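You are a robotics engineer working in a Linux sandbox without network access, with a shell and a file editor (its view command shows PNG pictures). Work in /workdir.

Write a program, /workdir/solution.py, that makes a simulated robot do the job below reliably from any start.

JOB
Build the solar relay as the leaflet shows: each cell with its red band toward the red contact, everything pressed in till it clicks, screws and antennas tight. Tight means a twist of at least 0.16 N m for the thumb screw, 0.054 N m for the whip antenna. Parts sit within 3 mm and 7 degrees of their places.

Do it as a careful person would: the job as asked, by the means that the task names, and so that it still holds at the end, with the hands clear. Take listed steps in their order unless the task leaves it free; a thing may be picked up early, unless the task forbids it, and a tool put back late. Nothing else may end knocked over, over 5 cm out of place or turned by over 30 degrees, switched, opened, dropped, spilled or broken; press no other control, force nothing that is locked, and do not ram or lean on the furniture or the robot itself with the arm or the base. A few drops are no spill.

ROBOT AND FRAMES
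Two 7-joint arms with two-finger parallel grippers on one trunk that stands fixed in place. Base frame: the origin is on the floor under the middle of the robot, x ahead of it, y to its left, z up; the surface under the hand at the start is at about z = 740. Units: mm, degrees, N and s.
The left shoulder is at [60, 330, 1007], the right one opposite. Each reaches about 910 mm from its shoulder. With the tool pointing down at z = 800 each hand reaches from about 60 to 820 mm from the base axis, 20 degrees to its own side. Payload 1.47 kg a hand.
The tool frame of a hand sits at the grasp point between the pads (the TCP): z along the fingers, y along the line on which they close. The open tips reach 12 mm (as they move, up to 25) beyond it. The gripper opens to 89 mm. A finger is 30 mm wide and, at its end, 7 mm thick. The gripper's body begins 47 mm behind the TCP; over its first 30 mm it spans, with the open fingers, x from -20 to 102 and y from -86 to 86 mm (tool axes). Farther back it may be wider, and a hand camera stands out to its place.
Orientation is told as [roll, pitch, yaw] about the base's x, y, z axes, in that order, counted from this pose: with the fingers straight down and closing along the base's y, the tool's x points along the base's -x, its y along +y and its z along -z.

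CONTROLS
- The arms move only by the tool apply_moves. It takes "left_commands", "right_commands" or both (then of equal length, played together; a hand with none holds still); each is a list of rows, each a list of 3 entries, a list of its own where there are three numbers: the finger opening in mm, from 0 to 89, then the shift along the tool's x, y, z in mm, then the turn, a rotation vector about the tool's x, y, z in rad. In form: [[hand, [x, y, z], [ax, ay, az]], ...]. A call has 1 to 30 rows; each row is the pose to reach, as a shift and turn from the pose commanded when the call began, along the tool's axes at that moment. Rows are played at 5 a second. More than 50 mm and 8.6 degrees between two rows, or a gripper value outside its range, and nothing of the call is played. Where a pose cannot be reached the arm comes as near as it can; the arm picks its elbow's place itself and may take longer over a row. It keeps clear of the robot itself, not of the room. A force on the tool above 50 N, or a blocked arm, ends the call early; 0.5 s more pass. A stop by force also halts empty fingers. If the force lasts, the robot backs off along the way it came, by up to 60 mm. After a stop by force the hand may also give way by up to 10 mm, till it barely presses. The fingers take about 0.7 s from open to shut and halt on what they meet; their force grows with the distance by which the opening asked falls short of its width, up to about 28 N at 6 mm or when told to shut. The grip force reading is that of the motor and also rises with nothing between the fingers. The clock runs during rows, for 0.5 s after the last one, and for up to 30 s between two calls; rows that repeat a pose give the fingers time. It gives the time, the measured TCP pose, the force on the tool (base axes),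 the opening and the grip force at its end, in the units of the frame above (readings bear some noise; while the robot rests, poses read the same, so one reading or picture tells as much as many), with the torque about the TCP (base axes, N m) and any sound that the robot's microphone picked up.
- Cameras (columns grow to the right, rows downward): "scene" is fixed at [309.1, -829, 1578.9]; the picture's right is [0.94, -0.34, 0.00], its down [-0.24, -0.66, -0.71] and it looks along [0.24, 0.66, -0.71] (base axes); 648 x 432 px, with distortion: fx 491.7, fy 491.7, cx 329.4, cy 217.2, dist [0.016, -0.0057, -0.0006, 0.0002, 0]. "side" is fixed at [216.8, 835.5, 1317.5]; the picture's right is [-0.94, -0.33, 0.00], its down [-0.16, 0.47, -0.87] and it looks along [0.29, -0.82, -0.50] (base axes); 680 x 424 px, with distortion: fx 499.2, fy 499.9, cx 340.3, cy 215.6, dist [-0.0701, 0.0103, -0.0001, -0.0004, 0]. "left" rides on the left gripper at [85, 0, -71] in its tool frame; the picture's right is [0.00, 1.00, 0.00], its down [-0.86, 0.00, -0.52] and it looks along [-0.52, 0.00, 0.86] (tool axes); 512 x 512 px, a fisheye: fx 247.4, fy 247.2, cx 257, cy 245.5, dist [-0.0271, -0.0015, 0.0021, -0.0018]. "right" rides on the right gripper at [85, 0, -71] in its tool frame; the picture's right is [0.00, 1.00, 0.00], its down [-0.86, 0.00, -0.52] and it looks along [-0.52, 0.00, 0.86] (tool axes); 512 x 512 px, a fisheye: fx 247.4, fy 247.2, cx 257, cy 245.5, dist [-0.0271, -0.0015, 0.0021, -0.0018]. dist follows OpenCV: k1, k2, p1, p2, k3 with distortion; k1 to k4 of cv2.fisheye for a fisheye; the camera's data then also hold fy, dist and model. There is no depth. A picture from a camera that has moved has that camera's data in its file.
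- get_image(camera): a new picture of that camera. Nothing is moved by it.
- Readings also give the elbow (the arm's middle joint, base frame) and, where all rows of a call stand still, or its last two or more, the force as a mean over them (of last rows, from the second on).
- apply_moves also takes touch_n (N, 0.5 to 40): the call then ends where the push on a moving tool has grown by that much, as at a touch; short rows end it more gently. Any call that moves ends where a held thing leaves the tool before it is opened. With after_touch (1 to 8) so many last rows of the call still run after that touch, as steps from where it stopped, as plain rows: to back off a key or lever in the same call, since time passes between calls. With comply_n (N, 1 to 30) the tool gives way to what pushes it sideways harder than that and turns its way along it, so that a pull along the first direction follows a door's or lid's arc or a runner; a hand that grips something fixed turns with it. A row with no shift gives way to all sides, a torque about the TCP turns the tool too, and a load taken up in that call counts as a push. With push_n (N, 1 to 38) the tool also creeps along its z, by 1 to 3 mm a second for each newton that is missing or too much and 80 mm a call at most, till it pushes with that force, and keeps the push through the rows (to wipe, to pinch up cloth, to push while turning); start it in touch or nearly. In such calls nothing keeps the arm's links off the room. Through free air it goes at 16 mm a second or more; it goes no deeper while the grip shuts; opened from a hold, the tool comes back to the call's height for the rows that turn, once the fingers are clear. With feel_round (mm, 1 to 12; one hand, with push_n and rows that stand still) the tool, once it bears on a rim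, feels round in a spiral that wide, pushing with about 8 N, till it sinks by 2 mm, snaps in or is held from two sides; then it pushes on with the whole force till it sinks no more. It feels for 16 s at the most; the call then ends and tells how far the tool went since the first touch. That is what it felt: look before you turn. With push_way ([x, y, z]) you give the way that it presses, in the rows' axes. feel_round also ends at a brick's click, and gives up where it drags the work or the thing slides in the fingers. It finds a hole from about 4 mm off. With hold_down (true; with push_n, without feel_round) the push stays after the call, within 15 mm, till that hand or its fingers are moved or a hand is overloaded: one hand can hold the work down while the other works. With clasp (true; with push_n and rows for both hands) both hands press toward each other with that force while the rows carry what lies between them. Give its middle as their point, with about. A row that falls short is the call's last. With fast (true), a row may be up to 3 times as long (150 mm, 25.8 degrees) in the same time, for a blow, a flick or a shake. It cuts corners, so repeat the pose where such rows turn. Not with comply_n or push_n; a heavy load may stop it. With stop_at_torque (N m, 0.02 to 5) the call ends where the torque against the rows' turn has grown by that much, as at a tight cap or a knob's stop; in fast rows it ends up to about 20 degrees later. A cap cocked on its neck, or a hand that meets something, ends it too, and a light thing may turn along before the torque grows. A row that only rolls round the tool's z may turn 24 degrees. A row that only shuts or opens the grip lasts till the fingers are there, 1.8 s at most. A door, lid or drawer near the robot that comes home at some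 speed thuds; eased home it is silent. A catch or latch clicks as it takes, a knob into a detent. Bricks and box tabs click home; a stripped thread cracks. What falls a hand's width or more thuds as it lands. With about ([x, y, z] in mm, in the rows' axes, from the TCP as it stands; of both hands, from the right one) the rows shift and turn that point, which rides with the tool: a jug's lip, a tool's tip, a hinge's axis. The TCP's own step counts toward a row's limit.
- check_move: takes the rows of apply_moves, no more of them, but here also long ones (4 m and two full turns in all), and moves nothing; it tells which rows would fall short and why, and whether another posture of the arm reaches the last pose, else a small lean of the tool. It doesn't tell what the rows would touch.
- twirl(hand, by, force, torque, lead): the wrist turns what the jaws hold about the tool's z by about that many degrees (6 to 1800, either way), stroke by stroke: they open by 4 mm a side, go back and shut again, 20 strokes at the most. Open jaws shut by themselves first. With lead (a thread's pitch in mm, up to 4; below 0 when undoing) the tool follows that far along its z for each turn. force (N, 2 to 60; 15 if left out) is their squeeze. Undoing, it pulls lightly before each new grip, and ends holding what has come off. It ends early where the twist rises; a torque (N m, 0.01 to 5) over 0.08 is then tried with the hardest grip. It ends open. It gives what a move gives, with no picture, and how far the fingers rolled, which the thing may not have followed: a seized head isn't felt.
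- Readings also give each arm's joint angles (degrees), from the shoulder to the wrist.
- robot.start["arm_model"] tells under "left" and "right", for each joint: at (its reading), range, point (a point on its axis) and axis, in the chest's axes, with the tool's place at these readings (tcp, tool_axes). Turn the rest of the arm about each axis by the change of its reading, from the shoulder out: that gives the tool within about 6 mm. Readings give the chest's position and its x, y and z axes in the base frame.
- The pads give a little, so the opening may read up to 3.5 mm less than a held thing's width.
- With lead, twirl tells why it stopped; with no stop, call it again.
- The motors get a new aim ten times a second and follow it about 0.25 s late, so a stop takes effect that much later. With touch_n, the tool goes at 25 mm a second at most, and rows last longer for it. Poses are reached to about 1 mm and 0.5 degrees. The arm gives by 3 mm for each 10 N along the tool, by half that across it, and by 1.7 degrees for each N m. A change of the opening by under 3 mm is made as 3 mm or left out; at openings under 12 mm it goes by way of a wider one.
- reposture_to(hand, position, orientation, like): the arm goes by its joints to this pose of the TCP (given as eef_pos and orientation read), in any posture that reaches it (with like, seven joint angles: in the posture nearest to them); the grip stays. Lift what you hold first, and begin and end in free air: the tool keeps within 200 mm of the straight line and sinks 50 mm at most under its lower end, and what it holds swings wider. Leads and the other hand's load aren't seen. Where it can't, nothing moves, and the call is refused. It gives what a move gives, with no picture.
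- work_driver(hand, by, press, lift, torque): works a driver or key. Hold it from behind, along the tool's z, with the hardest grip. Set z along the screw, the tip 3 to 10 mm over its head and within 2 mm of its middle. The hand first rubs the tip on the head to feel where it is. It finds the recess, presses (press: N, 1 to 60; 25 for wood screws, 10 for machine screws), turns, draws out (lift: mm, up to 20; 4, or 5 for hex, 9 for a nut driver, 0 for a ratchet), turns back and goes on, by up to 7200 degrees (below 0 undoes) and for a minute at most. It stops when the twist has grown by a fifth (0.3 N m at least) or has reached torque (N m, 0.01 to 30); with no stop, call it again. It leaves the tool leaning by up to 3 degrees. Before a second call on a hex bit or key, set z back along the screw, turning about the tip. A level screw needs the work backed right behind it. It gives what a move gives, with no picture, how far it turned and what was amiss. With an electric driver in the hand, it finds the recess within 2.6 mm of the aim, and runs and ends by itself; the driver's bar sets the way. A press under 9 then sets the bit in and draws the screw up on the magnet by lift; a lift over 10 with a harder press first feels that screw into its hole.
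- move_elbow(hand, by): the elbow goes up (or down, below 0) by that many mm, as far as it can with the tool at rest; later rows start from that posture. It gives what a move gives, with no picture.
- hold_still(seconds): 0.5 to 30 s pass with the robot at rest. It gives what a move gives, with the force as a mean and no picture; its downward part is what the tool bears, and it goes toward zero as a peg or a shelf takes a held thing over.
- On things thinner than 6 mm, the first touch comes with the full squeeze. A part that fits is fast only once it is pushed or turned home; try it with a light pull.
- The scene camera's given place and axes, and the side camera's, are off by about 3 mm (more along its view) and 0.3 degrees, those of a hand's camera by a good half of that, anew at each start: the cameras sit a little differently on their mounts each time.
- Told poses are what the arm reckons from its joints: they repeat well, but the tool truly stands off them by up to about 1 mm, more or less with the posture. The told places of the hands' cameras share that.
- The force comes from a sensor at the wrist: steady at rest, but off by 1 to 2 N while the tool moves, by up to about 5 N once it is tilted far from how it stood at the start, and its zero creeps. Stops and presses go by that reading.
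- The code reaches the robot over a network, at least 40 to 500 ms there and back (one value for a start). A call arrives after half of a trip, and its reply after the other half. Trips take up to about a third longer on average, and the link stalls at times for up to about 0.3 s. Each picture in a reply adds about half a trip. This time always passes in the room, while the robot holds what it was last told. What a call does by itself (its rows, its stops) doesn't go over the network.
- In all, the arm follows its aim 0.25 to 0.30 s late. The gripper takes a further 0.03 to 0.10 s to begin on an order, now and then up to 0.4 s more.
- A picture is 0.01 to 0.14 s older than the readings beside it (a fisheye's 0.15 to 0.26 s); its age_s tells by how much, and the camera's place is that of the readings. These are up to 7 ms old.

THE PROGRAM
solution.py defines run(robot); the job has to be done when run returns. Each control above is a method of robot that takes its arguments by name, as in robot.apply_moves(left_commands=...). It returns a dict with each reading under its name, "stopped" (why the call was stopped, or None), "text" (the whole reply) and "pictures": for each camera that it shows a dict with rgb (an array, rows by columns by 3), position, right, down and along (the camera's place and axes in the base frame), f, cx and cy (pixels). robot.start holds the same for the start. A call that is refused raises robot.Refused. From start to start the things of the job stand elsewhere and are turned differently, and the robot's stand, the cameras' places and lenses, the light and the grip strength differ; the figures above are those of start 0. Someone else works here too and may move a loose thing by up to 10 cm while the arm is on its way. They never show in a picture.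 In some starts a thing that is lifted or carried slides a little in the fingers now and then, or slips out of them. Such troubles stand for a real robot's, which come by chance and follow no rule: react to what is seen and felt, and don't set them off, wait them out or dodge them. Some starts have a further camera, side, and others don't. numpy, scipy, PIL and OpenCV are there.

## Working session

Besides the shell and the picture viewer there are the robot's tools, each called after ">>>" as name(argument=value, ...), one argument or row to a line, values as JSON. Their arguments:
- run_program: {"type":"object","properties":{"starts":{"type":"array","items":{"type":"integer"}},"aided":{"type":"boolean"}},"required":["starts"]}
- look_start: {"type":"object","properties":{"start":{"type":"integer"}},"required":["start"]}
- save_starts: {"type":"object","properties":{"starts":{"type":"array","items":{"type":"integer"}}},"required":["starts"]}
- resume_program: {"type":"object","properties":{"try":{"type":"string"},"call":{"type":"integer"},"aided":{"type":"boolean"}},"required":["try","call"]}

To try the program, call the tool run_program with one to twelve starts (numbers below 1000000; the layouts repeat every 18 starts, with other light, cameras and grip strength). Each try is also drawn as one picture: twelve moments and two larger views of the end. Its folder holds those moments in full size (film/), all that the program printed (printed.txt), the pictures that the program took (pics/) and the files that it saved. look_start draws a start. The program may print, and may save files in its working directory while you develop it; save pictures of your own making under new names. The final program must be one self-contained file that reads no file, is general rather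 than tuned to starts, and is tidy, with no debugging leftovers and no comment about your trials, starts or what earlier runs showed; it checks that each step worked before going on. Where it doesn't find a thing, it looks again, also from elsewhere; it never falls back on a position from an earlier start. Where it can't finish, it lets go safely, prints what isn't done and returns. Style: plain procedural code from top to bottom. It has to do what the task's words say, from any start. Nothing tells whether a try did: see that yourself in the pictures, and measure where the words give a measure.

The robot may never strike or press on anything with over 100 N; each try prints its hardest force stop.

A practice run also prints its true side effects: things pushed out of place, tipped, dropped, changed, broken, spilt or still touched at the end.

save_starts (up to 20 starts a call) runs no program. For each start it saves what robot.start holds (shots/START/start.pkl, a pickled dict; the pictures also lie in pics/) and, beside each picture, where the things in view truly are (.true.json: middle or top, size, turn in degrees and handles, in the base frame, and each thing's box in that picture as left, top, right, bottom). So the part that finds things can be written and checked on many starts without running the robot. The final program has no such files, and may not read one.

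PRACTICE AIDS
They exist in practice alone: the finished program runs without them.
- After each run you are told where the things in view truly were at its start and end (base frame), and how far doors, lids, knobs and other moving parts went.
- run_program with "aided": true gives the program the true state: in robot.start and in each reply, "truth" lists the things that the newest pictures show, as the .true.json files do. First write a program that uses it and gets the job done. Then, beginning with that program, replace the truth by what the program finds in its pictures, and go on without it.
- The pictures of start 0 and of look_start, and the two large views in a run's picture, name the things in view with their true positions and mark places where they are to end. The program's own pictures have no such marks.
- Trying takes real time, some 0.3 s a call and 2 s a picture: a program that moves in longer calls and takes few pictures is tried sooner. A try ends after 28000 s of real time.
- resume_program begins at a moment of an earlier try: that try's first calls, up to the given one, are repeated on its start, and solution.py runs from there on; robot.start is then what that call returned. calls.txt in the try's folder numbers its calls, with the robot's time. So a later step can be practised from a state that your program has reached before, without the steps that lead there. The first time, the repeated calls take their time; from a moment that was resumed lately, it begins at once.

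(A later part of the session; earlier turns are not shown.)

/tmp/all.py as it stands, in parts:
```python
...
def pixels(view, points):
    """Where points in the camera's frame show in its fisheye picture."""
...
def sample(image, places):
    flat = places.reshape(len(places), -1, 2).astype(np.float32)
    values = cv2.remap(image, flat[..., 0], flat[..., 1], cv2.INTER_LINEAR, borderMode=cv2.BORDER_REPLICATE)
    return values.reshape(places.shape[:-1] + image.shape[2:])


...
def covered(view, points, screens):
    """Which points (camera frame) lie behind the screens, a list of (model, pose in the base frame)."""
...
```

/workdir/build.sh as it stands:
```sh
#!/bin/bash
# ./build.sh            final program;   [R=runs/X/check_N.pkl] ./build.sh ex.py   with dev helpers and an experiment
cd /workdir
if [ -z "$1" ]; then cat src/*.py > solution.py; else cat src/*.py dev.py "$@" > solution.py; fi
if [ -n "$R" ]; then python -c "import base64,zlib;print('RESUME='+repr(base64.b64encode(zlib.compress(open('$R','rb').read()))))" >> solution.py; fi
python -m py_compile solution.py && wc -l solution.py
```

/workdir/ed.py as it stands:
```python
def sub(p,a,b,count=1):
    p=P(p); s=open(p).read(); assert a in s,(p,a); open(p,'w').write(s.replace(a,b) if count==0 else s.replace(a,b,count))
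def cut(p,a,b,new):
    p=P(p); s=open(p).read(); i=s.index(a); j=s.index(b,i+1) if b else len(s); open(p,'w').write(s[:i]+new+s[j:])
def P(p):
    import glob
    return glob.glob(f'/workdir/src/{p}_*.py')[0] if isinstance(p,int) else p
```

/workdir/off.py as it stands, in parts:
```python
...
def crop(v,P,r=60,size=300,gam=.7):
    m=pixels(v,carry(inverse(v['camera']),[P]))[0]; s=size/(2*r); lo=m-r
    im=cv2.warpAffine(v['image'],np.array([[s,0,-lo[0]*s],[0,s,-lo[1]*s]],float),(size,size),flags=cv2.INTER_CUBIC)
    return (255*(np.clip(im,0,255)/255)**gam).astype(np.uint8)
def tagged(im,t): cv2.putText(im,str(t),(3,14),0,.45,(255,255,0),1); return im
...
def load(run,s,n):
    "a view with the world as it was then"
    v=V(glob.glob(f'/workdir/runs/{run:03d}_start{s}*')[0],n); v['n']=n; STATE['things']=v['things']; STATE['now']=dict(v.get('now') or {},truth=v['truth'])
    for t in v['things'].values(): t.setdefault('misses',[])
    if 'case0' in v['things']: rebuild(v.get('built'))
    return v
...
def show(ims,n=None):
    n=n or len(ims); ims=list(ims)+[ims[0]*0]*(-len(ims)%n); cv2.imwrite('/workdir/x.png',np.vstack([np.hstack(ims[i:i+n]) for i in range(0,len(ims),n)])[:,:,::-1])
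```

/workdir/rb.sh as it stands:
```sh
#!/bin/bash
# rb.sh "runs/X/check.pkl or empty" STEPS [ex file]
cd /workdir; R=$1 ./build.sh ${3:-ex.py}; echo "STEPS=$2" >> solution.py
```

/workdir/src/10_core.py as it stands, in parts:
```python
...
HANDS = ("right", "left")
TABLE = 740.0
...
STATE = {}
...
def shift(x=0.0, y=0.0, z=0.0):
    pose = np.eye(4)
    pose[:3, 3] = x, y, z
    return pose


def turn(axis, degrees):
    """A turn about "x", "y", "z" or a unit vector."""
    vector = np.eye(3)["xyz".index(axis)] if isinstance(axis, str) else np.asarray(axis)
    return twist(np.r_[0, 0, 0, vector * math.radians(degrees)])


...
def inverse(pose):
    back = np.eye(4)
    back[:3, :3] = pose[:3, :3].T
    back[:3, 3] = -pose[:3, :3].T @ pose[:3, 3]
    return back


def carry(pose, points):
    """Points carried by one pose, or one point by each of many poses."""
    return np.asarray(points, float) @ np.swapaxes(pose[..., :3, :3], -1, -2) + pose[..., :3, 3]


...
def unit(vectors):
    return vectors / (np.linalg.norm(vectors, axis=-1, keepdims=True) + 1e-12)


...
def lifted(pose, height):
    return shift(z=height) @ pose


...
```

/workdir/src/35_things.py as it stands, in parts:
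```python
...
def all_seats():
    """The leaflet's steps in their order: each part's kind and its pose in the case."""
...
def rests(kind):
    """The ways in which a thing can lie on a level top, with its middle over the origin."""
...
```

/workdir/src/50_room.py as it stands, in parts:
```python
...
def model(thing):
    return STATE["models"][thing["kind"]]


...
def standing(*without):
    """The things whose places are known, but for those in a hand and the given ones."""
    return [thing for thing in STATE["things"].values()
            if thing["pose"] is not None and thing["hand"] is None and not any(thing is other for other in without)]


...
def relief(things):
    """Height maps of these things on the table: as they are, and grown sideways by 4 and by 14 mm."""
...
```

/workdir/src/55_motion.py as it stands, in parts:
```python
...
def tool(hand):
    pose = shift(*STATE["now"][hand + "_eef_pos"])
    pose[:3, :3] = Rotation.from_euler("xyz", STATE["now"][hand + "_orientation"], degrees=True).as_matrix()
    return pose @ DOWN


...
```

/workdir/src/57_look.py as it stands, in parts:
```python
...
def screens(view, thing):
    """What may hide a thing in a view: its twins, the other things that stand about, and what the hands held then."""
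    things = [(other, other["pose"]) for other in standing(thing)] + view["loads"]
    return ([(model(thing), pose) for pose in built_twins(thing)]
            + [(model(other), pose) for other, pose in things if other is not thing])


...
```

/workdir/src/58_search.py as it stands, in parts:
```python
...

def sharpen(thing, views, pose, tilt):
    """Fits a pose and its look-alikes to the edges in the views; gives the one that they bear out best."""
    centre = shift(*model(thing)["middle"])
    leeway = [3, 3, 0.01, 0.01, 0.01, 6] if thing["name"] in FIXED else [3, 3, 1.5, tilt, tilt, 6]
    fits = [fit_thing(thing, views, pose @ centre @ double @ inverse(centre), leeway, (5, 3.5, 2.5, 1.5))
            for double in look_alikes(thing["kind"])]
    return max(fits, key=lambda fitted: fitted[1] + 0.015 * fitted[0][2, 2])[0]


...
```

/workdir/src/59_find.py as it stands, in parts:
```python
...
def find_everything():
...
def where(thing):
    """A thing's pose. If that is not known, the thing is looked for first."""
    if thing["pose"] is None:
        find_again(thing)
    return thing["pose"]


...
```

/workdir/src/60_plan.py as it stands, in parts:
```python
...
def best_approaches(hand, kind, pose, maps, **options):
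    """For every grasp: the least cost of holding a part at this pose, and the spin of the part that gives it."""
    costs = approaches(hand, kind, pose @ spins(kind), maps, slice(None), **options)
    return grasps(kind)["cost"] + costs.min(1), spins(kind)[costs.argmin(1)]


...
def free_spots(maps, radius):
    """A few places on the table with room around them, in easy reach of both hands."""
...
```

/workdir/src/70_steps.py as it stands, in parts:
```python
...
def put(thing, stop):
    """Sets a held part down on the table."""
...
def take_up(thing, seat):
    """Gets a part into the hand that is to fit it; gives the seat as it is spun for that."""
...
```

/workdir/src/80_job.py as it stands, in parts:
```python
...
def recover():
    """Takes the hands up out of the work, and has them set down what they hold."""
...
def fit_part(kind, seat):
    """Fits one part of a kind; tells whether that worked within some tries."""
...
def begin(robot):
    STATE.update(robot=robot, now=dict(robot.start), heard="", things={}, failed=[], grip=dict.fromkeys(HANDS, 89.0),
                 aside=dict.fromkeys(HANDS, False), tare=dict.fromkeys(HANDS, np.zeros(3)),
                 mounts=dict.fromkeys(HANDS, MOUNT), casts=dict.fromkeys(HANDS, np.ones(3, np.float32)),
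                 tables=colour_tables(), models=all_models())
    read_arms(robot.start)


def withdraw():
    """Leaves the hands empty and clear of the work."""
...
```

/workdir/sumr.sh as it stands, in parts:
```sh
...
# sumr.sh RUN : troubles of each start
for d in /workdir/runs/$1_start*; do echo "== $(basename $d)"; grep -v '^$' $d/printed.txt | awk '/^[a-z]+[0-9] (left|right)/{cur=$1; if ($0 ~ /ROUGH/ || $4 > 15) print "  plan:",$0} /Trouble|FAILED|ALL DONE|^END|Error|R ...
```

```bash
cd /workdir && cat > t11.py <<'E'
from ed import *
sub(58,'def sharpen','''def hole_shows(keeper, views, pose):
    """Above 0 if the views show a keeper's dark hole where this pose has it, below 0 if they should but do not."""
    marks = []
    for view in views:
        points = carry(inverse(view["camera"]) @ pose, [(0, 0, 0), (-9, 0, 0), (9, 0, 0), (0, 0, 1)])
        if unit(points[0]) @ (points[3] - points[0]) > 0.3 and not covered(view, points, screens(view, keeper) + [view["hand"]]).any():
            inside, *beside = sample(view["image"], pixels(view, points[:3])).sum(1)
            marks.append(0.9 - inside / (np.mean(beside) + 1))
    return np.mean(marks) if marks else 0.0


def sharpen''')
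sub(58,'''    return max(fits, key=lambda fitted: fitted[1] + 0.015 * fitted[0][2, 2])[0]''','''    if thing["kind"] == "keeper":
        fits = [(pose, support + 0.5 * hole_shows(thing, views, pose)) for pose, support in fits]
    return max(fits, key=lambda fitted: fitted[1] + 0.02 * fitted[0][2, 2])[0]''')
E
python t11.py; cat > ex5.py <<'E'
def upset(kind,index):
    th=next(t for t in STATE['things'].values() if t['kind']==kind); case=STATE['things']['case0']
    print('UPSET',kind,index)
    try:
        where(th); best=None
        for spot in free_spots(relief(standing(th)),model(th)['radius'])[:2]:
            for yaw in (0,90,180,270):
                stop=shift(*spot,TABLE)@turn('z',yaw)@rests(kind)[index]
                c=min(best_approaches(h,kind,stop,relief(standing(th)),easy_lean=10,roll=12)[0].min() for h in HANDS)
                if best is None or c<best[0]: best=c,stop
        stop=best[1] if np.isfinite(best[0]) else lifted(best[1],8)
        turned=take_up(th,inverse(case['pose'])@stop); put(th,case['pose']@turned)
        th.update(last=th['pose'],pose=None)
    except Trouble as e: print('upset failed',e); recover()
    print('UPSET done')
def run(robot):
    begin(robot); find_everything(); seats=all_seats()
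    chance=np.random.default_rng(int(robot.start['left_eef_pos'][0]*10))
    ups={int(chance.integers(0,2)):int(chance.choice([3,6,7])),int(chance.integers(2,4)):int(chance.choice([3,6,7])),9:int(chance.choice([1,2])),15:int(chance.choice([1,2]))}
    if chance.random()<.4: ups[14]=1
    for number in range(16):
        STATE['number']=number
        if number in (5,6,7,8,12,13): continue
        if number in ups: upset(seats[number][0],ups[number])
        if not fit_part(*seats[number]): print('FAILED',seats[number][0])
    print('ALL DONE'); withdraw(); print('END t',STATE['now']['time'],'cpu',time.process_time()); print('\n'*3000)
E
./rb.sh "" "[]" ex5.py
```

```text
2346 solution.py
```

>>> run_program(
  starts=[1,2,3,4,9,16],
  aided=true,
)

```text
start 1: the program ran to its end; ended at 2545 s after 1104 calls; force stops 0; side effects: none; picture: runs/030_start1/film.png
truly, at the start (base frame, mm): relay case middle [429.0, -157.0, 758.0], turned 22.0 degrees; drying capsule middle [668.0, -179.0, 755.0], turned -58.0 degrees; drying capsule middle [680.0, -50.0, 755.0], turned -109.0 degrees; relay lid middle [542.0, -390.0, 765.0], turned 85.0 degrees; radio module middle [427.0, 123.0, 749.0], turned -127.0 degrees; position module middle [365.0, 22.0, 749.0], turned -108.0 degrees; charger module middle [557.0, 254.0, 750.0], turned -91.0 degrees; sensor module middle [509.0, 232.0, 750.0], turned 172.0 degrees; lithium cell middle [742.0, 230.0, 749.0], turned -176.0 degrees; lithium cell middle [722.0, 7.0, 749.0], turned -84.0 degrees; fuse middle [589.0, -245.0, 743.0], turned 134.0 degrees; cell keeper middle [428.0, -13.0, 746.0], turned 111.0 degrees; cell keeper middle [631.0, -89.0, 746.0], turned 91.0 degrees; thumb screw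 middle [617.0, -625.0, 751.0], turned -98.0 degrees; thumb screw middle [697.0, -119.0, 751.0], turned 63.0 degrees; vent cap middle [654.0, -570.0, 749.0], turned 159.0 degrees
truly, at the end (base frame, mm): relay case middle [430.0, -158.0, 758.0], turned 22.0 degrees; drying capsule middle [668.0, -179.0, 755.0], turned -58.0 degrees; drying capsule middle [680.0, -50.0, 755.0], turned -109.0 degrees; relay lid middle [430.0, -158.0, 785.0], turned 22.0 degrees; radio module middle [441.0, -125.0, 758.0], turned 22.0 degrees; position module middle [482.0, -109.0, 758.0], turned 22.0 degrees; charger module middle [460.0, -174.0, 758.0], turned 22.0 degrees; sensor module middle [501.0, -158.0, 758.0], turned 21.0 degrees; lithium cell middle [742.0, 230.0, 749.0], turned -176.0 degrees; lithium cell middle [722.0, 7.0, 749.0], turned -84.0 degrees; fuse middle [403.0, -221.0, 762.0], turned 22.0 degrees; cell keeper middle [428.0, -13.0, 746.0], turned 111.0 degrees; cell keeper middle [405.0, 301.0, 746.0], turned 9.0 degrees; thumb screw middle [617.0, -625.0, 751.0], turned -98.0 degrees; thumb screw middle [697.0, -119.0, 751.0], turned 63.0 degrees; vent cap middle [414.0, -116.0, 800.0], turned -153.0 degrees

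start 2: the program crashed; ended at 2454 s after 1175 calls; force stops 0; side effects: relay panel is still touched; picture: runs/030_start2/film.png
truly, at the start (base frame, mm): relay case middle [627.0, -243.0, 758.0], turned 89.0 degrees; drying capsule middle [753.0, -187.0, 755.0], turned -87.0 degrees; drying capsule middle [537.0, -305.0, 755.0], turned -24.0 degrees; relay lid middle [378.0, -448.0, 765.0], turned 78.0 degrees; radio module middle [613.0, 161.0, 749.0], turned -124.0 degrees; position module middle [502.0, -403.0, 749.0], turned -154.0 degrees; charger module middle [754.0, 82.0, 750.0], turned -174.0 degrees; sensor module middle [489.0, -175.0, 750.0], turned 68.0 degrees; lithium cell middle [626.0, 106.0, 749.0], turned 108.0 degrees; lithium cell middle [463.0, 127.0, 749.0], turned -39.0 degrees; fuse middle [544.0, -44.0, 749.0], turned 16.0 degrees; cell keeper middle [402.0, 32.0, 746.0], turned -149.0 degrees; cell keeper middle [386.0, 124.0, 746.0], turned 155.0 degrees; thumb screw middle [867.0, -601.0, 751.0], turned 44.0 degrees; thumb screw middle [747.0, -499.0, 751.0], turned -62.0 degrees; vent cap middle [548.0, -550.0, 749.0], turned 12.0 degrees
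truly, at the end (base frame, mm): relay case middle [627.0, -242.0, 758.0], turned 88.0 degrees; drying capsule middle [753.0, -187.0, 755.0], turned -87.0 degrees; drying capsule middle [537.0, -305.0, 755.0], turned -24.0 degrees; relay lid middle [627.0, -242.0, 785.0], turned 88.0 degrees; radio module middle [602.0, -220.0, 758.0], turned 88.0 degrees; position module middle [603.0, -176.0, 758.0], turned 88.0 degrees; charger module middle [654.0, -221.0, 758.0], turned 89.0 degrees; sensor module middle [655.0, -177.0, 758.0], turned 88.0 degrees; lithium cell middle [626.0, 106.0, 749.0], turned 108.0 degrees; lithium cell middle [463.0, 127.0, 749.0], turned -39.0 degrees; fuse middle [673.0, -293.0, 762.0], turned 88.0 degrees; cell keeper middle [402.0, 32.0, 746.0], turned -149.0 degrees; cell keeper middle [708.0, -311.0, 746.0], turned 82.0 degrees; thumb screw middle [867.0, -601.0, 751.0], turned 44.0 degrees; thumb screw middle [747.0, -499.0, 751.0], turned -62.0 degrees; vent cap middle [548.0, -550.0, 749.0], turned 12.0 degrees
ch [-0.2 0.1 1.2] F [0.2 0.7 0.1] open 26.1 t 2401.8
   press 7  [-0.8 0.2 0.4] F [0.9 0.3 5.2] open 26.1 t 2403.8
   press 1  [-0.3 0.9 0.6] F [0.2 0.3 -0.4] open 26.1 t 2405.9
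   seen #222 ERR [0.1 0.1 -0.5] 1 tilt 0
UPSET panel 1
panel0 right cost 10.8 lean 1 w 56 at [703.2 -33.6 748.7] PASS t 2408.4 call 1150 cpu 354
   search #224 panel0 1.69 [2.9 1.6 -1.9 -0.4 0.4 0.3] up [0 0 1] 
   shut 56.0 [-0.4 0 -0.3] F [-0.2 0.2 -0.5] open 56.0 t 2428.8
   pass #226 [2.9 -1 -2.4 -0.2 -0.1 0.1] 
   shut 30.7 [-0.3 29.8 0.1] F [0.1 0.3 -0.3] open 35.7 t 2451.1
upset failed the fingers missed the panel
Traceback (most recent call last):
  File "solution.py", line 2332, in upset
    turned=take_up(th,inverse(case['pose'])@stop); put(th,case['pose']@turned)
  File "solution.py", line 1970, in take_up
    hand_over(thing, plan["second"])
    ~~~~~~~~~^^^^^^^^^^^^^^^^^^^^^^^
  File "solution.py", line 1910, in hand_over
    close_on(thing, grip, seen, (seen @ grip["pose"])[:3, 2])
    ~~~~~~~~^^^^^^^^^^^^^^^^^^^^^^^^^^^^^^^^^^^^^^^^^^^^^^^^^
  File "solution.py", line 2235, in <lambda>
    old=globals()[f.__name__[1:]]; globals()['old'+f.__name__]=old; globals()[f.__name__[1:]]=lambda *a,**k: f(old,*a,**k)
                                                                                                             ~^^^^^^^^^^^^
  File "solution.py", line 2282, in _close_on
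    try: old(th,grip,pose,way)
         ~~~^^^^^^^^^^^^^^^^^^
  File "solution.py", line 1843, in close_on
    raise Trouble(f"the fingers missed the {thing['kind']}")
<run_path>.Trouble: the fingers missed the panel

During handling of the above exception, another exception occurred:

Traceback (most recent call last):
  File "solution.py", line 2344, in run
    if number in ups: upset(seats[number][0],ups[number])
                      ~~~~~^^^^^^^^^^^^^^^^^^^^^^^^^^^^^^
  File "solution.py", line 2334, in upset
    except Trouble as e: print('upset failed',e); recover()
                                                  ~~~~~~~^^
  File "solution.py", line 2155, in recover
    lay_down(thing)
    ~~~~~~~~^^^^^^^
  File "solution.py", line 1951, in lay_down
    raise Trouble(f"there is no room to set the {thing['kind']} down")
<run_path>.Trouble: there is no room to set the panel down

start 3: the program ran to its end; ended at 1681 s after 921 calls; force stops 1, the hardest at 50 N; side effects: none; picture: runs/030_start3/film.png
truly, at the start (base frame, mm): relay case middle [448.0, -171.0, 758.0], turned 84.0 degrees; drying capsule middle [653.0, -59.0, 755.0], turned -178.0 degrees; drying capsule middle [436.0, 120.0, 755.0], turned 21.0 degrees; relay lid middle [546.0, -462.0, 765.0], turned -101.0 degrees; radio module middle [704.0, -25.0, 749.0], turned 41.0 degrees; position module middle [371.0, 57.0, 749.0], turned 86.0 degrees; charger module middle [667.0, -134.0, 750.0], turned 59.0 degrees; sensor module middle [862.0, 117.0, 750.0], turned -52.0 degrees; lithium cell middle [599.0, 261.0, 749.0], turned -98.0 degrees; lithium cell middle [683.0, 330.0, 749.0], turned -114.0 degrees; fuse middle [434.0, -10.0, 743.0], turned -180.0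 degrees; cell keeper middle [720.0, 210.0, 746.0], turned 129.0 degrees; cell keeper middle [730.0, 24.0, 746.0], turned 4.0 degrees; thumb screw middle [609.0, -112.0, 751.0], turned -111.0 degrees; thumb screw middle [572.0, -179.0, 751.0], turned -20.0 degrees; vent cap middle [728.0, -529.0, 749.0], turned 51.0 degrees
truly, at the end (base frame, mm): relay case middle [447.0, -171.0, 758.0], turned 84.0 degrees; drying capsule middle [653.0, -59.0, 755.0], turned -178.0 degrees; drying capsule middle [436.0, 120.0, 755.0], turned 21.0 degrees; relay lid middle [447.0, -171.0, 785.0], turned 84.0 degrees; radio module middle [424.0, -146.0, 758.0], turned 84.0 degrees; position module middle [428.0, -102.0, 758.0], turned 84.0 degrees; charger module middle [475.0, -152.0, 758.0], turned 84.0 degrees; sensor module middle [480.0, -108.0, 758.0], turned 84.0 degrees; lithium cell middle [599.0, 261.0, 749.0], turned -98.0 degrees; lithium cell middle [683.0, 330.0, 749.0], turned -114.0 degrees; fuse middle [490.0, -225.0, 762.0], turned 84.0 degrees; cell keeper middle [420.0, -217.0, 773.0], turned 84.0 degrees; cell keeper middle [464.0, -222.0, 773.0], turned -96.0 degrees; thumb screw middle [609.0, -112.0, 751.0], turned -111.0 degrees; thumb screw middle [572.0, -179.0, 751.0], turned -20.0 degrees; vent cap middle [404.0, -168.0, 806.0], turned -157.0 degrees

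start 4: the program crashed; ended at 1816 s after 996 calls; force stops 0; side effects: relay panel is still touched; picture: runs/030_start4/film.png
truly, at the start (base frame, mm): relay case middle [479.0, -176.0, 758.0], turned -42.0 degrees; drying capsule middle [767.0, 258.0, 755.0], turned 39.0 degrees; drying capsule middle [404.0, -24.0, 755.0], turned 135.0 degrees; relay lid middle [582.0, -427.0, 765.0], turned -90.0 degrees; radio module middle [577.0, 8.0, 755.0], turned -9.0 degrees; position module middle [782.0, 136.0, 749.0], turned 147.0 degrees; charger module middle [692.0, 211.0, 750.0], turned -56.0 degrees; sensor module middle [477.0, 331.0, 750.0], turned -38.0 degrees; lithium cell middle [713.0, -159.0, 749.0], turned 161.0 degrees; lithium cell middle [700.0, 124.0, 749.0], turned -35.0 degrees; fuse middle [639.0, 251.0, 743.0], turned -13.0 degrees; cell keeper middle [600.0, 222.0, 746.0], turned -84.0 degrees; cell keeper middle [391.0, 150.0, 746.0], turned -81.0 degrees; thumb screw middle [712.0, -321.0, 751.0], turned 12.0 degrees; thumb screw middle [459.0, -350.0, 751.0], turned 22.0 degrees; vent cap middle [889.0, -557.0, 749.0], turned 109.0 degrees
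truly, at the end (base frame, mm): relay case middle [479.0, -177.0, 758.0], turned -42.0 degrees; drying capsule middle [767.0, 258.0, 755.0], turned 39.0 degrees; drying capsule middle [404.0, -24.0, 755.0], turned 135.0 degrees; relay lid middle [478.0, -178.0, 785.0], turned -42.0 degrees; radio module middle [513.0, -173.0, 758.0], turned -42.0 degrees; position module middle [545.0, -202.0, 758.0], turned -41.0 degrees; charger module middle [478.0, -212.0, 758.0], turned -42.0 degrees; sensor module middle [511.0, -241.0, 758.0], turned -42.0 degrees; lithium cell middle [713.0, -159.0, 749.0], turned 161.0 degrees; lithium cell middle [700.0, 124.0, 749.0], turned -35.0 degrees; fuse middle [410.0, -181.0, 762.0], turned -42.0 degrees; cell keeper middle [428.0, -161.0, 773.0], turned -42.0 degrees; cell keeper middle [391.0, 150.0, 746.0], turned -81.0 degrees; thumb screw middle [712.0, -321.0, 751.0], turned 12.0 degrees; thumb screw middle [459.0, -350.0, 751.0], turned 22.0 degrees; vent cap middle [889.0, -557.0, 749.0], turned 109.0 degrees
[0 0.2 0.7] open 26.1 t 1766.5
   seen #191 ERR [1.7 1.7 1.5] 0 tilt 0
UPSET panel 1
panel0 right cost 11.2 lean 1 w 56 at [698.6 -20.2 748.7] PASS t 1769.0 call 923 cpu 309
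   search #193 panel0 1.74 [0.9 -0.6 2.7 -0.6 0.4 0.3] up [0 0 1] 
   shut 56.1 [-0.2 0.1 0] F [0.1 -0.1 0.6] open 56.1 t 1788.0
     REFUSED reposture_to was refused: it found no way there; nothing moved [9.4 20.7 0 133.4 98.4 85.9 -109.3] from [27 62.2 -2.6 42.7 2 75.3 126.2]
   pass #195 [-4.2 0.7 -0.3 -0.2 -0.1 0.1] 
   shut 30.9 [0.4 30 -0.2] F [0.1 -0.2 -0.2] open 35.7 t 1812.6
upset failed the fingers missed the panel
Traceback (most recent call last):
  File "solution.py", line 2332, in upset
    turned=take_up(th,inverse(case['pose'])@stop); put(th,case['pose']@turned)
  File "solution.py", line 1970, in take_up
    hand_over(thing, plan["second"])
    ~~~~~~~~~^^^^^^^^^^^^^^^^^^^^^^^
  File "solution.py", line 1910, in hand_over
    close_on(thing, grip, seen, (seen @ grip["pose"])[:3, 2])
    ~~~~~~~~^^^^^^^^^^^^^^^^^^^^^^^^^^^^^^^^^^^^^^^^^^^^^^^^^
  File "solution.py", line 2235, in <lambda>
    old=globals()[f.__name__[1:]]; globals()['old'+f.__name__]=old; globals()[f.__name__[1:]]=lambda *a,**k: f(old,*a,**k)
                                                                                                             ~^^^^^^^^^^^^
  File "solution.py", line 2282, in _close_on
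    try: old(th,grip,pose,way)
         ~~~^^^^^^^^^^^^^^^^^^
  File "solution.py", line 1843, in close_on
    raise Trouble(f"the fingers missed the {thing['kind']}")
<run_path>.Trouble: the fingers missed the panel

During handling of the above exception, another exception occurred:

Traceback (most recent call last):
  File "solution.py", line 2344, in run
    if number in ups: upset(seats[number][0],ups[number])
                      ~~~~~^^^^^^^^^^^^^^^^^^^^^^^^^^^^^^
  File "solution.py", line 2334, in upset
    except Trouble as e: print('upset failed',e); recover()
                                                  ~~~~~~~^^
  File "solution.py", line 2155, in recover
    lay_down(thing)
    ~~~~~~~~^^^^^^^
  File "solution.py", line 1951, in lay_down
    raise Trouble(f"there is no room to set the {thing['kind']} down")
<run_path>.Trouble: there is no room to set the panel down

start 9: the program ran to its end; ended at 1658 s after 859 calls; force stops 1, the hardest at 50 N; side effects: none; picture: runs/030_start9/film.png
truly, at the start (base frame, mm): relay case middle [504.0, -182.0, 758.0], turned 179.0 degrees; drying capsule middle [650.0, -61.0, 755.0], turned 59.0 degrees; drying capsule middle [706.0, -198.0, 755.0], turned 18.0 degrees; relay lid middle [408.0, -407.0, 765.0], turned -74.0 degrees; radio module middle [689.0, 184.0, 749.0], turned 56.0 degrees; position module middle [780.0, 151.0, 749.0], turned 106.0 degrees; charger module middle [756.0, 86.0, 750.0], turned 26.0 degrees; sensor module middle [605.0, 290.0, 750.0], turned -95.0 degrees; lithium cell middle [703.0, -40.0, 749.0], turned -150.0 degrees; lithium cell middle [575.0, 220.0, 753.0], turned -169.0 degrees; fuse middle [436.0, -79.0, 743.0], turned -81.0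 degrees; cell keeper middle [545.0, -51.0, 746.0], turned -174.0 degrees; cell keeper middle [446.0, 263.0, 746.0], turned 62.0 degrees; thumb screw middle [730.0, -272.0, 751.0], turned 20.0 degrees; thumb screw middle [724.0, -577.0, 751.0], turned -103.0 degrees; vent cap middle [643.0, -284.0, 749.0], turned 86.0 degrees
truly, at the end (base frame, mm): relay case middle [503.0, -183.0, 758.0], turned -180.0 degrees; drying capsule middle [650.0, -61.0, 755.0], turned 59.0 degrees; drying capsule middle [706.0, -198.0, 755.0], turned 18.0 degrees; relay lid middle [503.0, -182.0, 785.0], turned -180.0 degrees; radio module middle [481.0, -209.0, 758.0], turned 180.0 degrees; position module middle [437.0, -209.0, 758.0], turned 180.0 degrees; charger module middle [481.0, -157.0, 758.0], turned -180.0 degrees; sensor module middle [437.0, -157.0, 758.0], turned 180.0 degrees; lithium cell middle [703.0, -40.0, 749.0], turned -150.0 degrees; lithium cell middle [575.0, 220.0, 753.0], turned -169.0 degrees; fuse middle [552.0, -135.0, 762.0], turned -180.0 degrees; cell keeper middle [552.0, -161.0, 773.0], turned 0.0 degrees; cell keeper middle [446.0, 263.0, 746.0], turned 62.0 degrees; thumb screw middle [730.0, -272.0, 751.0], turned 20.0 degrees; thumb screw middle [724.0, -577.0, 751.0], turned -103.0 degrees; vent cap middle [503.0, -227.0, 800.0], turned -151.0 degrees

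start 16: the program ran to its end; ended at 2605 s after 1396 calls; force stops 0; side effects: none; picture: runs/030_start16/film.png
truly, at the start (base frame, mm): relay case middle [458.0, -69.0, 758.0], turned 168.0 degrees; drying capsule middle [480.0, 145.0, 748.0], turned -90.0 degrees; drying capsule middle [457.0, 46.0, 755.0], turned 175.0 degrees; relay lid middle [588.0, -378.0, 765.0], turned -78.0 degrees; radio module middle [686.0, -164.0, 749.0], turned 39.0 degrees; position module middle [702.0, -105.0, 749.0], turned 60.0 degrees; charger module middle [382.0, 55.0, 750.0], turned -105.0 degrees; sensor module middle [414.0, 124.0, 750.0], turned -161.0 degrees; lithium cell middle [409.0, 187.0, 749.0], turned -61.0 degrees; lithium cell middle [775.0, 329.0, 749.0], turned -4.0 degrees; fuse middle [691.0, -217.0, 743.0], turned -31.0 degrees; cell keeper middle [515.0, 275.0, 746.0], turned -107.0 degrees; cell keeper middle [793.0, 174.0, 746.0], turned 98.0 degrees; thumb screw middle [557.0, -203.0, 751.0], turned -1.0 degrees; thumb screw middle [390.0, -219.0, 751.0], turned 153.0 degrees; vent cap middle [740.0, -257.0, 749.0], turned 17.0 degrees
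truly, at the end (base frame, mm): relay case middle [458.0, -69.0, 758.0], turned 169.0 degrees; drying capsule middle [480.0, 145.0, 748.0], turned -90.0 degrees; drying capsule middle [457.0, 46.0, 755.0], turned 175.0 degrees; relay lid middle [459.0, -69.0, 785.0], turned 169.0 degrees; radio module middle [432.0, -90.0, 758.0], turned 169.0 degrees; position module middle [389.0, -81.0, 758.0], turned 169.0 degrees; charger module middle [359.0, 295.0, 752.0], turned -180.0 degrees; sensor module middle [399.0, -30.0, 758.0], turned 169.0 degrees; lithium cell middle [409.0, 187.0, 749.0], turned -61.0 degrees; lithium cell middle [775.0, 329.0, 749.0], turned -4.0 degrees; fuse middle [516.0, -31.0, 762.0], turned 168.0 degrees; cell keeper middle [507.0, -69.0, 750.0], turned 164.0 degrees; cell keeper middle [793.0, 174.0, 746.0], turned 98.0 degrees; thumb screw middle [562.0, -187.0, 748.0], turned 59.0 degrees; thumb screw middle [390.0, -219.0, 751.0], turned 153.0 degrees; vent cap middle [450.0, -113.0, 800.0], turned 41.0 degrees
```

```bash
cd /workdir && for s in 1 2 3 4 9 16; do echo "=== $s"; grep -v '^$' runs/030_start$s/printed.txt | awk '/^[a-z]+[0-9] (left|right)/{printf " [%s %s w%s %s]", $1,$4,$8,($0~/ROUGH/?"R":$0~/STOP/?"S":$0~/PASS/?"P":"")} /^UPSET [a-z]+ [0-9]/{printf "\n%s", $0} /UPSET done/{printf " =>"} /Trouble|FAILED|upset failed/{printf " <%s>", substr($0,1,60)}' | sed 's/Trouble: the //g' | cut -c1-900; echo; done
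```

```text
=== 1

UPSET radio 3 [radio0 10.1 w16 P] => [radio0 10.6 w9 P] [position0 0.7 w17 ] [charger0 0.5 w16 ]
UPSET sensor 6 [sensor0 20.4 w32 P] <upset failed the arm falls short of its goal> => [sensor0 0.8 w14 ] <sensor0 is not where it was> [sensor0 1.5 w14 ] [fuse0 9.3 w19 P]
UPSET keeper 1 [keeper0 12.3 w13 P] => [keeper0 11.0 w12 P] [keeper0 1.8 w13 ] <keeper0 does not find its seat> [keeper0 11.0 w12 P] [keeper0 1.8 w13 ] <keeper0 does not find its seat> [keeper0 1.9 w13 ] <keeper0 does not find its seat> [keeper0 0.4 w13 ] <keeper0 does not find its seat> [keeper0 0.4 w13 ] <keeper0 does not find its seat> [keeper0 0.4 w13 ] <keeper0 does not find its seat> [keeper0 0.4 w13 ] <keeper0 does not find its seat> [keeper0 0.4 w13 ] <keeper0 does not find its seat> [keeper0 0.4 w13 ] <keeper0 does not find its seat> [keeper0 0.4 w13 ] <keeper0 does not find its seat> <FAILED keeper> [keeper0 0.5 w13 ] <keeper0 is not where it was> [keeper0 11.0 w12 P] [keeper0 3.1 w13 ] <keeper0 does not find its seat> [keeper0 0.4 w13 ] <keeper0 does not find its seat> [keeper0 0.4 w13 ] <keeper0 does not find its seat> [keeper0 0.4 w13 ] <keeper0 does not find its seat> [keep
UPSET vent 2 [vent0 11.8 w18.0 P] => [vent0 11.9 w8.5 P] [vent0 1.3 w18.0 ] [vent0 11.6 w8.5 P]

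=== 2
 [radio0 3.3 w17 ]
UPSET position 6 [position0 62.9 w17 S] [position0 57.5 w17 S] <upset failed the fingers missed the position> => [position0 1.8 w17 ] [charger0 5.8 w16 S] [charger0 0.5 w16 ]
UPSET sensor 3 [sensor0 10.0 w14 P] => [sensor0 10.6 w8 P] [fuse0 1.9 w22 R] <fingers met something on their way to the fuse> [fuse0 1.4 w28 R] [fuse0 9.0 w19 P]
UPSET keeper 1 [keeper0 11.9 w13 P] => [keeper0 1.5 w13 ] <keeper0 does not find its seat> [keeper0 12.6 w12 P] [keeper0 0.7 w13 ] <keeper0 does not find its seat> [keeper0 0.8 w13 ] <keeper0 does not find its seat> [keeper0 0.7 w13 ] <keeper0 does not find its seat> [keeper0 0.7 w13 ] <keeper0 does not find its seat> [keeper0 0.8 w13 ] <keeper0 does not find its seat> [keeper0 0.7 w13 ] <keeper0 does not find its seat> [keeper0 0.8 w13 ] <keeper0 does not find its seat> [keeper0 0.7 w13 ] <keeper0 does not find its seat> [keeper0 0.7 w13 ] <keeper0 does not find its seat> <FAILED keeper> [keeper0 0.4 w13 ] <keeper0 is not where it was> [keeper0 1.9 w13 ] [keeper0 2.7 w13 ] <keeper0 does not find its seat> [keeper0 12.2 w12 P] [keeper0 0.7 w13 ] <keeper0 does not find its seat> [keeper0 0.7 w13 ] <keeper0 does not find its seat> [keeper0 12.2 w12 P] [keeper0 0.7 w13 ] <keeper0 does not f
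UPSET panel 1 [panel0 10.8 w56 P] <upset failed the fingers missed the panel> <    raise Trouble(f"the fingers missed the {thing['kind']}")> <<run_path>.fingers missed the panel> <    except Trouble as e: print('upset failed',e); recover()> <    raise Trouble(f"there is no room to set the {thing['kind> <<run_path>.Trouble: there is no room to set the panel down>

=== 3
 [radio0 0.9 w16 ]
UPSET position 3 [position0 10.6 w17 P] => [position0 10.6 w11 P] [charger0 0.5 w16 ]
UPSET sensor 6 [sensor0 3.3 w30 R] [sensor0 21.8 w32 P] [sensor0 21.5 w32 P] [sensor0 21.5 w32 P] <upset failed the arm falls short of its goal> => [sensor0 0.5 w14 ] [fuse0 8.7 w19 P]
UPSET keeper 1 [keeper0 11.9 w13 P] <upset failed the keeper0 is not between the fingers> => [keeper0 12.6 w62 S] [keeper0 0.5 w13 ] [keeper1 2.8 w13 ] [lid0 0.8 w26 ] [panel0 1.9 w56 ]
UPSET vent 2 [vent0 10.9 w18.0 P] => [vent0 11.9 w8.5 P] [vent0 1.5 w18.0 ] <vent0 does not go home> [vent0 1.8 w18.0 ] <vent0 does not go home> [vent0 1.8 w18.0 ] <vent0 does not go home> [vent0 1.8 w18.0 ] <vent0 does not go home> [vent0 1.8 w18.0 ] <vent0 does not go home> [vent0 1.8 w18.0 ] <vent0 does not go home> [vent0 1.8 w18.0 ] <vent0 does not go home> [vent0 1.8 w18.0 ] <vent0 does not go home> [vent0 1.8 w18.0 ] <vent0 does not go home> [vent0 1.8 w18.0 ] <vent0 does not go home> <FAILED vent>

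=== 4
 [radio0 0.5 w16 ]
UPSET position 6 [position0 24.3 w17 S] [position0 19.3 w32 P] <upset failed there is no clear way> => [position0 1.5 w17 ] [charger0 0.2 w16 ]
UPSET sensor 6 [sensor0 23.8 w32 P] => [sensor0 12.3 w8 P] <arm falls short of its goal> [sensor0 15.3 w8 P] [sensor0 12.8 w8 P] [sensor0 15.3 w8 P] <arm falls short of its goal> [sensor0 16.6 w8 P] <arm falls short of its goal> [sensor0 18.7 w32 S] [sensor0 12.8 w8 P] [fuse0 10.1 w19 P]
UPSET keeper 1 [keeper0 14.8 w13 P] => [keeper0 10.7 w12 P] [keeper0 1.3 w13 ] <keeper0 does not find its seat> [keeper0 10.8 w12 P] [keeper0 1.6 w13 ] <keeper0 does not find its seat> [keeper0 0.7 w13 ] <keeper0 does not find its seat> [keeper0 10.8 w12 P] [keeper0 0.8 w13 ] <keeper0 does not find its seat> [keeper0 1.6 w13 ] <keeper0 does not find its seat> [keeper0 0.5 w13 ] <keeper0 does not find its seat> [keeper0 1.6 w13 ] <keeper0 does not find its seat> [keeper0 10.8 w12 P] [keeper0 0.8 w13 ] <keeper0 does not find its seat> [keeper0 0.7 w13 ] <keeper0 does not find its seat> [keeper0 10.8 w12 P] [keeper0 0.8 w13 ] <keeper0 does not find its seat> <FAILED keeper> [keeper0 0.8 w13 ] <keeper0 is not where it was> [keeper0 2.5 w13 ] <keeper0 does not find its seat> [keeper0 11.0 w12 P] [keeper0 0.8 w13 ] <keeper0 does not find its seat> [keeper0 0.8 w13 ] <keeper0 does not find its 
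UPSET panel 1 [panel0 11.2 w56 P] <upset failed the fingers missed the panel> <    raise Trouble(f"the fingers missed the {thing['kind']}")> <<run_path>.fingers missed the panel> <    except Trouble as e: print('upset failed',e); recover()> <    raise Trouble(f"there is no room to set the {thing['kind> <<run_path>.Trouble: there is no room to set the panel down>

=== 9

UPSET radio 7 [radio0 22.5 w16 S] <upset failed the radio0 is not where it was> => [radio0 1.2 w16 ] [position0 3.0 w17 ] <position0 slipped out of the fingers> [position0 10.7 w11 P] [charger0 2.8 w16 ]
UPSET sensor 7 [sensor0 19.3 w32 P] => [sensor0 12.7 w8 P] [sensor0 13.5 w8 P] [fuse0 8.7 w19 P]
UPSET keeper 1 [keeper0 11.9 w13 P] => [keeper0 11.0 w12 P] [keeper0 0.9 w13 ] <keeper0 does not find its seat> [keeper0 0.6 w13 ] <keeper0 does not find its seat> [keeper0 0.6 w13 ] <keeper0 does not find its seat> [keeper0 0.6 w13 ] <keeper0 does not find its seat> [keeper0 0.6 w13 ] <keeper0 does not find its seat> [keeper0 0.6 w13 ] <keeper0 does not find its seat> [keeper0 0.6 w13 ] <keeper0 does not find its seat> [keeper0 0.6 w13 ] <keeper0 does not find its seat> [keeper0 11.0 w12 P] [keeper0 0.9 w13 ] <keeper0 does not find its seat> [keeper0 0.6 w13 ] <keeper0 does not find its seat> <FAILED keeper> [keeper0 0.6 w13 ] <keeper0 is not where it was> [keeper0 13.5 w13 P] [lid0 2.0 w26 ] [panel0 0.1 w56 ]
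UPSET vent 2 [vent0 10.6 w18.0 P] <upset failed the vent0 slipped out of the fingers> => [vent0 1.6 w18.0 ] <arm falls short of its goal> <vent0 slipped out of the fingers> [vent0 11.9 w8.5 P] [vent0 1.5 w18.0 ] [vent0 11.9 w8.5 P]

=== 16

UPSET radio 7 [radio0 27.2 w32 P] => [radio0 14.7 w9 P] [position0 0.7 w17 ]
UPSET charger 6 [charger0 23.0 w32 P] => [charger0 12.8 w6 P] <arm falls short of its goal> [charger0 15.0 w6 P] <arm falls short of its goal> [charger0 17.5 w6 P] <arm falls short of its goal> [charger0 20.0 w6 P] <arm falls short of its goal> [charger0 22.5 w6 P] <arm falls short of its goal> [charger0 25.0 w6 P] <arm falls short of its goal> [charger0 27.5 w6 P] <arm falls short of its goal> [charger0 30.0 w6 P] <arm falls short of its goal> [charger0 32.5 w6 P] <arm falls short of its goal> [charger0 35.0 w6 P] <arm falls short of its goal> <FAILED charger> [sensor0 0.5 w14 ] [fuse0 8.7 w19 P]
UPSET keeper 1 [keeper0 13.2 w13 P] => [keeper0 1.8 w13 ] <keeper0 does not find its seat> [keeper0 10.7 w12 P] [keeper0 0.4 w13 ] <keeper0 does not find its seat> [keeper0 10.7 w12 P] [keeper0 0.4 w13 ] <keeper0 does not find its seat> [keeper0 1.4 w13 ] <keeper0 does not find its seat> [keeper0 10.7 w12 P] [keeper0 0.5 w13 ] <keeper0 does not find its seat> [keeper0 10.7 w12 P] [keeper0 1.3 w13 ] <keeper0 does not find its seat> [keeper0 0.5 w13 ] <keeper0 does not find its seat> [keeper0 10.7 w12 P] [keeper0 1.3 w13 ] <keeper0 does not find its seat> [keeper0 1.4 w13 ] <keeper0 does not find its seat> [keeper0 1.4 w13 ] <keeper0 does not find its seat> <FAILED keeper> [keeper0 0.4 w13 ] <keeper0 is not where it was> [keeper0 10.4 w12 P] [keeper0 0.8 w13 ] [keeper0 0.4 w13 ] <keeper0 does not find its seat> [keeper0 10.7 w12 P] [keeper0 0.4 w13 ] <keeper0 does not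 find its seat> [keepe
UPSET vent 2 [vent0 13.4 w18.0 P] => [vent0 11.6 w8.5 P] [vent0 1.2 w18.0 ] [vent0 11.6 w8.5 P]
```

```bash
cd /workdir && grep -v '^$' runs/030_start1/printed.txt | awk '/^UPSET keeper/{p=1} p' | grep -v '  case #\|press\|hold #' | cut -c1-140 | head -34; grep -v '^$' runs/030_start3/printed.txt | awk '/^UPSET vent/{p=1} p' | grep -v '  case #\|press' | cut -c1-140 | head -30
```

```text
UPSET keeper 1
keeper0 left cost 12.3 lean 0 w 13 at [628.9 -89.4 746.1] PASS t 530.6 call 250 cpu 127
   search #56 keeper0 1.94 [1.2 -1.1 2.2 -0.1 -0.1 -0.3] up [0 0 1] ERR [-0.9 -1.5 2.2] 0 tilt 0
   shut 13.3 [0.8 0.3 0] F [0 0.2 0.2] open 13.3 t 556.0
   pass #58 [-1.2 1.2 -0.9 0 0 0] ERR [-1.6 -1.7 1.6] 45 tilt 45
   shut 12.2 [0 0.4 -0.3] F [0.1 -0.1 0] open 12.2 t 577.1
   touch [-0.2 -0.5 6.2] F [-0.1 0 -0.1] open 12.2 t 592.1
UPSET done
   search #61 keeper0 1.87 [358.7 128.6 747.4] up [0 1 0] ERR [-0.3 -0.4 1.4] 120 tilt 90
keeper0 right cost 11.0 lean 0 w 12 at [358.7 128.6 746.5] PASS t 606.9 call 285 cpu 135
   search #63 keeper0 2.00 [-0.2 1.3 0.6 -90 1 0] up [0 0 1] ERR [-0.5 0.9 1.1] 90 tilt 90
keeper0 right cost 1.8 lean 0 w 13 at [358.5 129.9 746.1]  t 625.6 call 292 cpu 138
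   search #65 keeper0 1.94 [0 -0.1 0.9 0 0 0.1] up [0 0 1] ERR [-0.5 0.8 1] 90 tilt 90
   shut 12.2 [0.5 0 0.5] F [0.3 0.1 0.2] open 12.2 t 643.5
   over lean 0 [-0.6 -0.3 12.2] F [0.2 0.1 -0.2] open 12.2 t 656.0
   touch [-0.1 -0.5 8.9] F [0.1 -0.1 1] open 12.2 t 657.7
     >> apply_moves the right tool went since the first touch: [1.5, -0.9, -0.1]
Trouble: the keeper0 does not find its seat
   touch [-16.6 285.4 -26.7] F [0.2 0.3 0.7] open 12.2 t 694.3
   search #69 keeper0 1.84 [360.5 129.9 747.6] up [0 -1 0] ERR [0.5 -1.1 1.6] 120 tilt 90
keeper0 right cost 11.0 lean 0 w 12 at [360.5 129.9 746.5] PASS t 709.1 call 327 cpu 147
   search #71 keeper0 1.98 [-0.7 1 0.3 -83.8 -32.9 -0.2] up [0 0 1] ERR [-0.1 -0.1 0.8] 90 tilt 90
keeper0 right cost 1.8 lean 0 w 13 at [359.9 130.9 746.1]  t 726.0 call 333 cpu 149
   search #73 keeper0 1.91 [0.2 0.1 0.8 0 0.1 0.1] up [0 0 1] ERR [0.1 0 0.8] 90 tilt 90
   shut 12.2 [0.2 0.1 0] F [-0.2 -0.5 0.4] open 12.2 t 744.2
   over lean 0 [0.2 -0.1 12.2] F [-0.1 0.1 -0.2] open 12.2 t 757.4
   touch [0 -0.1 9.8] F [0.1 -0.3 0.2] open 12.2 t 759.0
     >> apply_moves the right tool went since the first touch: [0.3, -2.1, -0.1]
Trouble: the keeper0 does not find its seat
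   touch [-17.1 285.4 -25.9] F [0.2 0 0.3] open 12.2 t 795.6
   search #77 keeper0 1.83 [359.2 129.5 747.5] up [0 0 1] ERR [0.2 -0.5 1.5] 90 tilt 90
keeper0 left cost 1.9 lean 0 w 13 at [359.2 129.5 746.1]  t 810.4 call 369 cpu 156
   search #79 keeper0 1.89 [0.3 -0.1 1.1 0 0.1 -0.1] up [0 0 1] ERR [0.4 -0.6 1.1] 90 tilt 90
   shut 12.2 [1 0.1 0.6] F [-0.1 0.2 0.2] open 12.2 t 833.0
UPSET vent 2
vent0 right cost 10.9 lean 0 w 18.0 at [728.6 -527.9 749] PASS t 786.2 call 409 cpu 180
   near #87 rack0 [-0.7 -1.6 0]
   search #87 vent0 1.49 [-0.2 -1.2 1.2 -0.1 0 -4.6] up [0 0 1] ERR [0.4 -0.2 1.2] 1 tilt 0
   shut 18.4 [-0.1 -0.4 -0.5] F [0.3 -0.2 0.1] open 18.4 t 814.0
   pass #89 [-0.1 -0.5 -0.9 0 0 0] ERR [-0.2 -0.5 1.4] 89 tilt 89
   shut 8.4 [0.1 0.5 0.5] F [0 0.3 0.2] open 8.4 t 836.0
   hold #90 [0 0 4 0 0 0] ERR [-2.2 1 -3.3] 90 tilt 178
   touch [0.1 0 1] F [0.2 0.1 -0.2] open 8.4 t 850.6
UPSET done
   search #92 vent0 1.35 [377.9 24.4 749.4] up [0 0 -1] ERR [-0.1 0.4 0.4] 90 tilt 180
vent0 right cost 11.9 lean 0 w 8.5 at [377.9 24.4 749] PASS t 859.1 call 449 cpu 187
   search #94 vent0 1.44 [-0.9 -0.3 -2.1 -179.7 -9.6 0.2] up [0 0 1] ERR [-1 0.1 -2.1] 90 tilt 180
vent0 left cost 1.5 lean 0 w 18.0 at [377 24.1 749]  t 873.9 call 455 cpu 190
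   search #96 vent0 1.20 [0.7 -0.1 -3.3 0 -0.1 -0.3] up [0 0 1] ERR [-0.3 0.1 -3.3] 90 tilt 180
   shut 18.4 [0.1 0.4 0.1] F [-0.3 -0.2 0.2] open 18.4 t 893.2
   hold #97 [0 0 3.2 0 0 0] ERR [0.4 -0.2 -2.7] 90 tilt 179
   hold #98 [0 0 0.2 0 0 0] ERR [0.4 -0.8 -3.1] 90 tilt 179
   over lean 0 [0.1 -0.7 10] F [-0.3 -0.1 0.2] open 18.4 t 904.5
   touch [-0.5 0 1.9] F [0.5 0 0.4] open 18.4 t 906.5
   touch [6.9 -3.2 16.7] F [0.3 0.2 0.4] open 0.0 t 926.6
     >> apply_moves stopped in row 7 (left hand): the arm was blocked
Trouble: the vent0 does not go home
   search #100 vent0 1.41 [404.9 -167.6 802.2] up [0 0 1] ERR [-0.1 0.4 -3.8] 90 tilt 180
vent0 left cost 1.8 lean 0 w 18.0 at [404.9 -167.6 802.2]  t 951.9 call 500 cpu 194
   search #102 vent0 1.51 [0.2 -0.2 0.2 0 0 -1.1] up [0 0 1] ERR [0.1 0.3 -3.7] 90 tilt 180
   shut 18.8 [0.1 0 0.1] F [0.2 0.1 0.8] open 18.8 t 976.0
   hold #103 [0 0 0.3 0 0 0] ERR [0.9 0.3 -3.7] 90 tilt 180
   hold #104 [0 0 0 0 0 0] ERR [0.8 0.1 -3.5] 90 tilt 180
   over lean 1 [0.7 0.3 9.4] F [-0.1 0.3 0.4] open 18.8 t 988.8
```

```bash
cd /workdir && cat > t11.py <<'E'
from off import *
ims=[]
def at(s,n,name,r):
    v=load(30,s,n); th=STATE['things'][name]
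    P=carry(th['pose'] if th['pose'] is not None else th['last'],model(th)['middle']) if th['hand'] is None else carry(tool(th['hand'])@th['hold'],model(th)['middle'])
    ims.append(tagged(crop(v,P,r,260,1.0),f'{s} {n}'))
for n in (57,58,59,60,61,62,63): at(1,n,'keeper0',55)
for n in (86,87,91,92,93,94,96): at(3,n,'vent0',32)
show(ims,7)
E
OMP_NUM_THREADS=1 python t11.py
```

```text
(no output)
```

View /workdir/x.png

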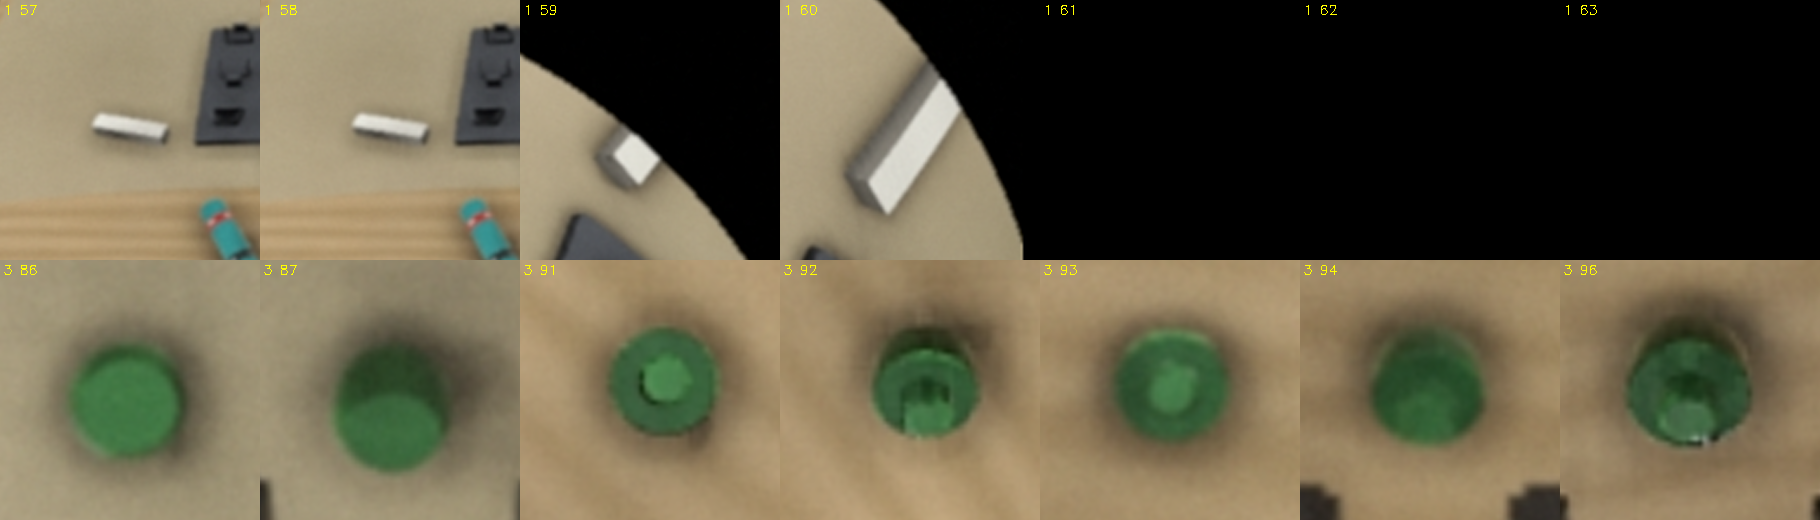

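```bash
cd /workdir && sed -i "s/_start{s}\*')\[0\],n)/_start{s}')[0],n)/" off.py && cat > t11.py <<'E'
from off import *
ims=[]
def at(s,n,name,r):
    v=load(30,s,n); th=STATE['things'][name]
    P=carry(th['pose'] if th['pose'] is not None else th['last'],model(th)['middle']) if th['hand'] is None else carry(tool(th['hand'])@th['hold'],model(th)['middle'])
    ims.append(tagged(crop(v,P,r,260,1.0),f'{s} {n}'))
for n in (57,58,59,60,61,62,63,66,68,69,76,77,78,79): at(1,n,'keeper0',60)
show(ims,7)
E
OMP_NUM_THREADS=1 python t11.py
```

```text
(no output)
```

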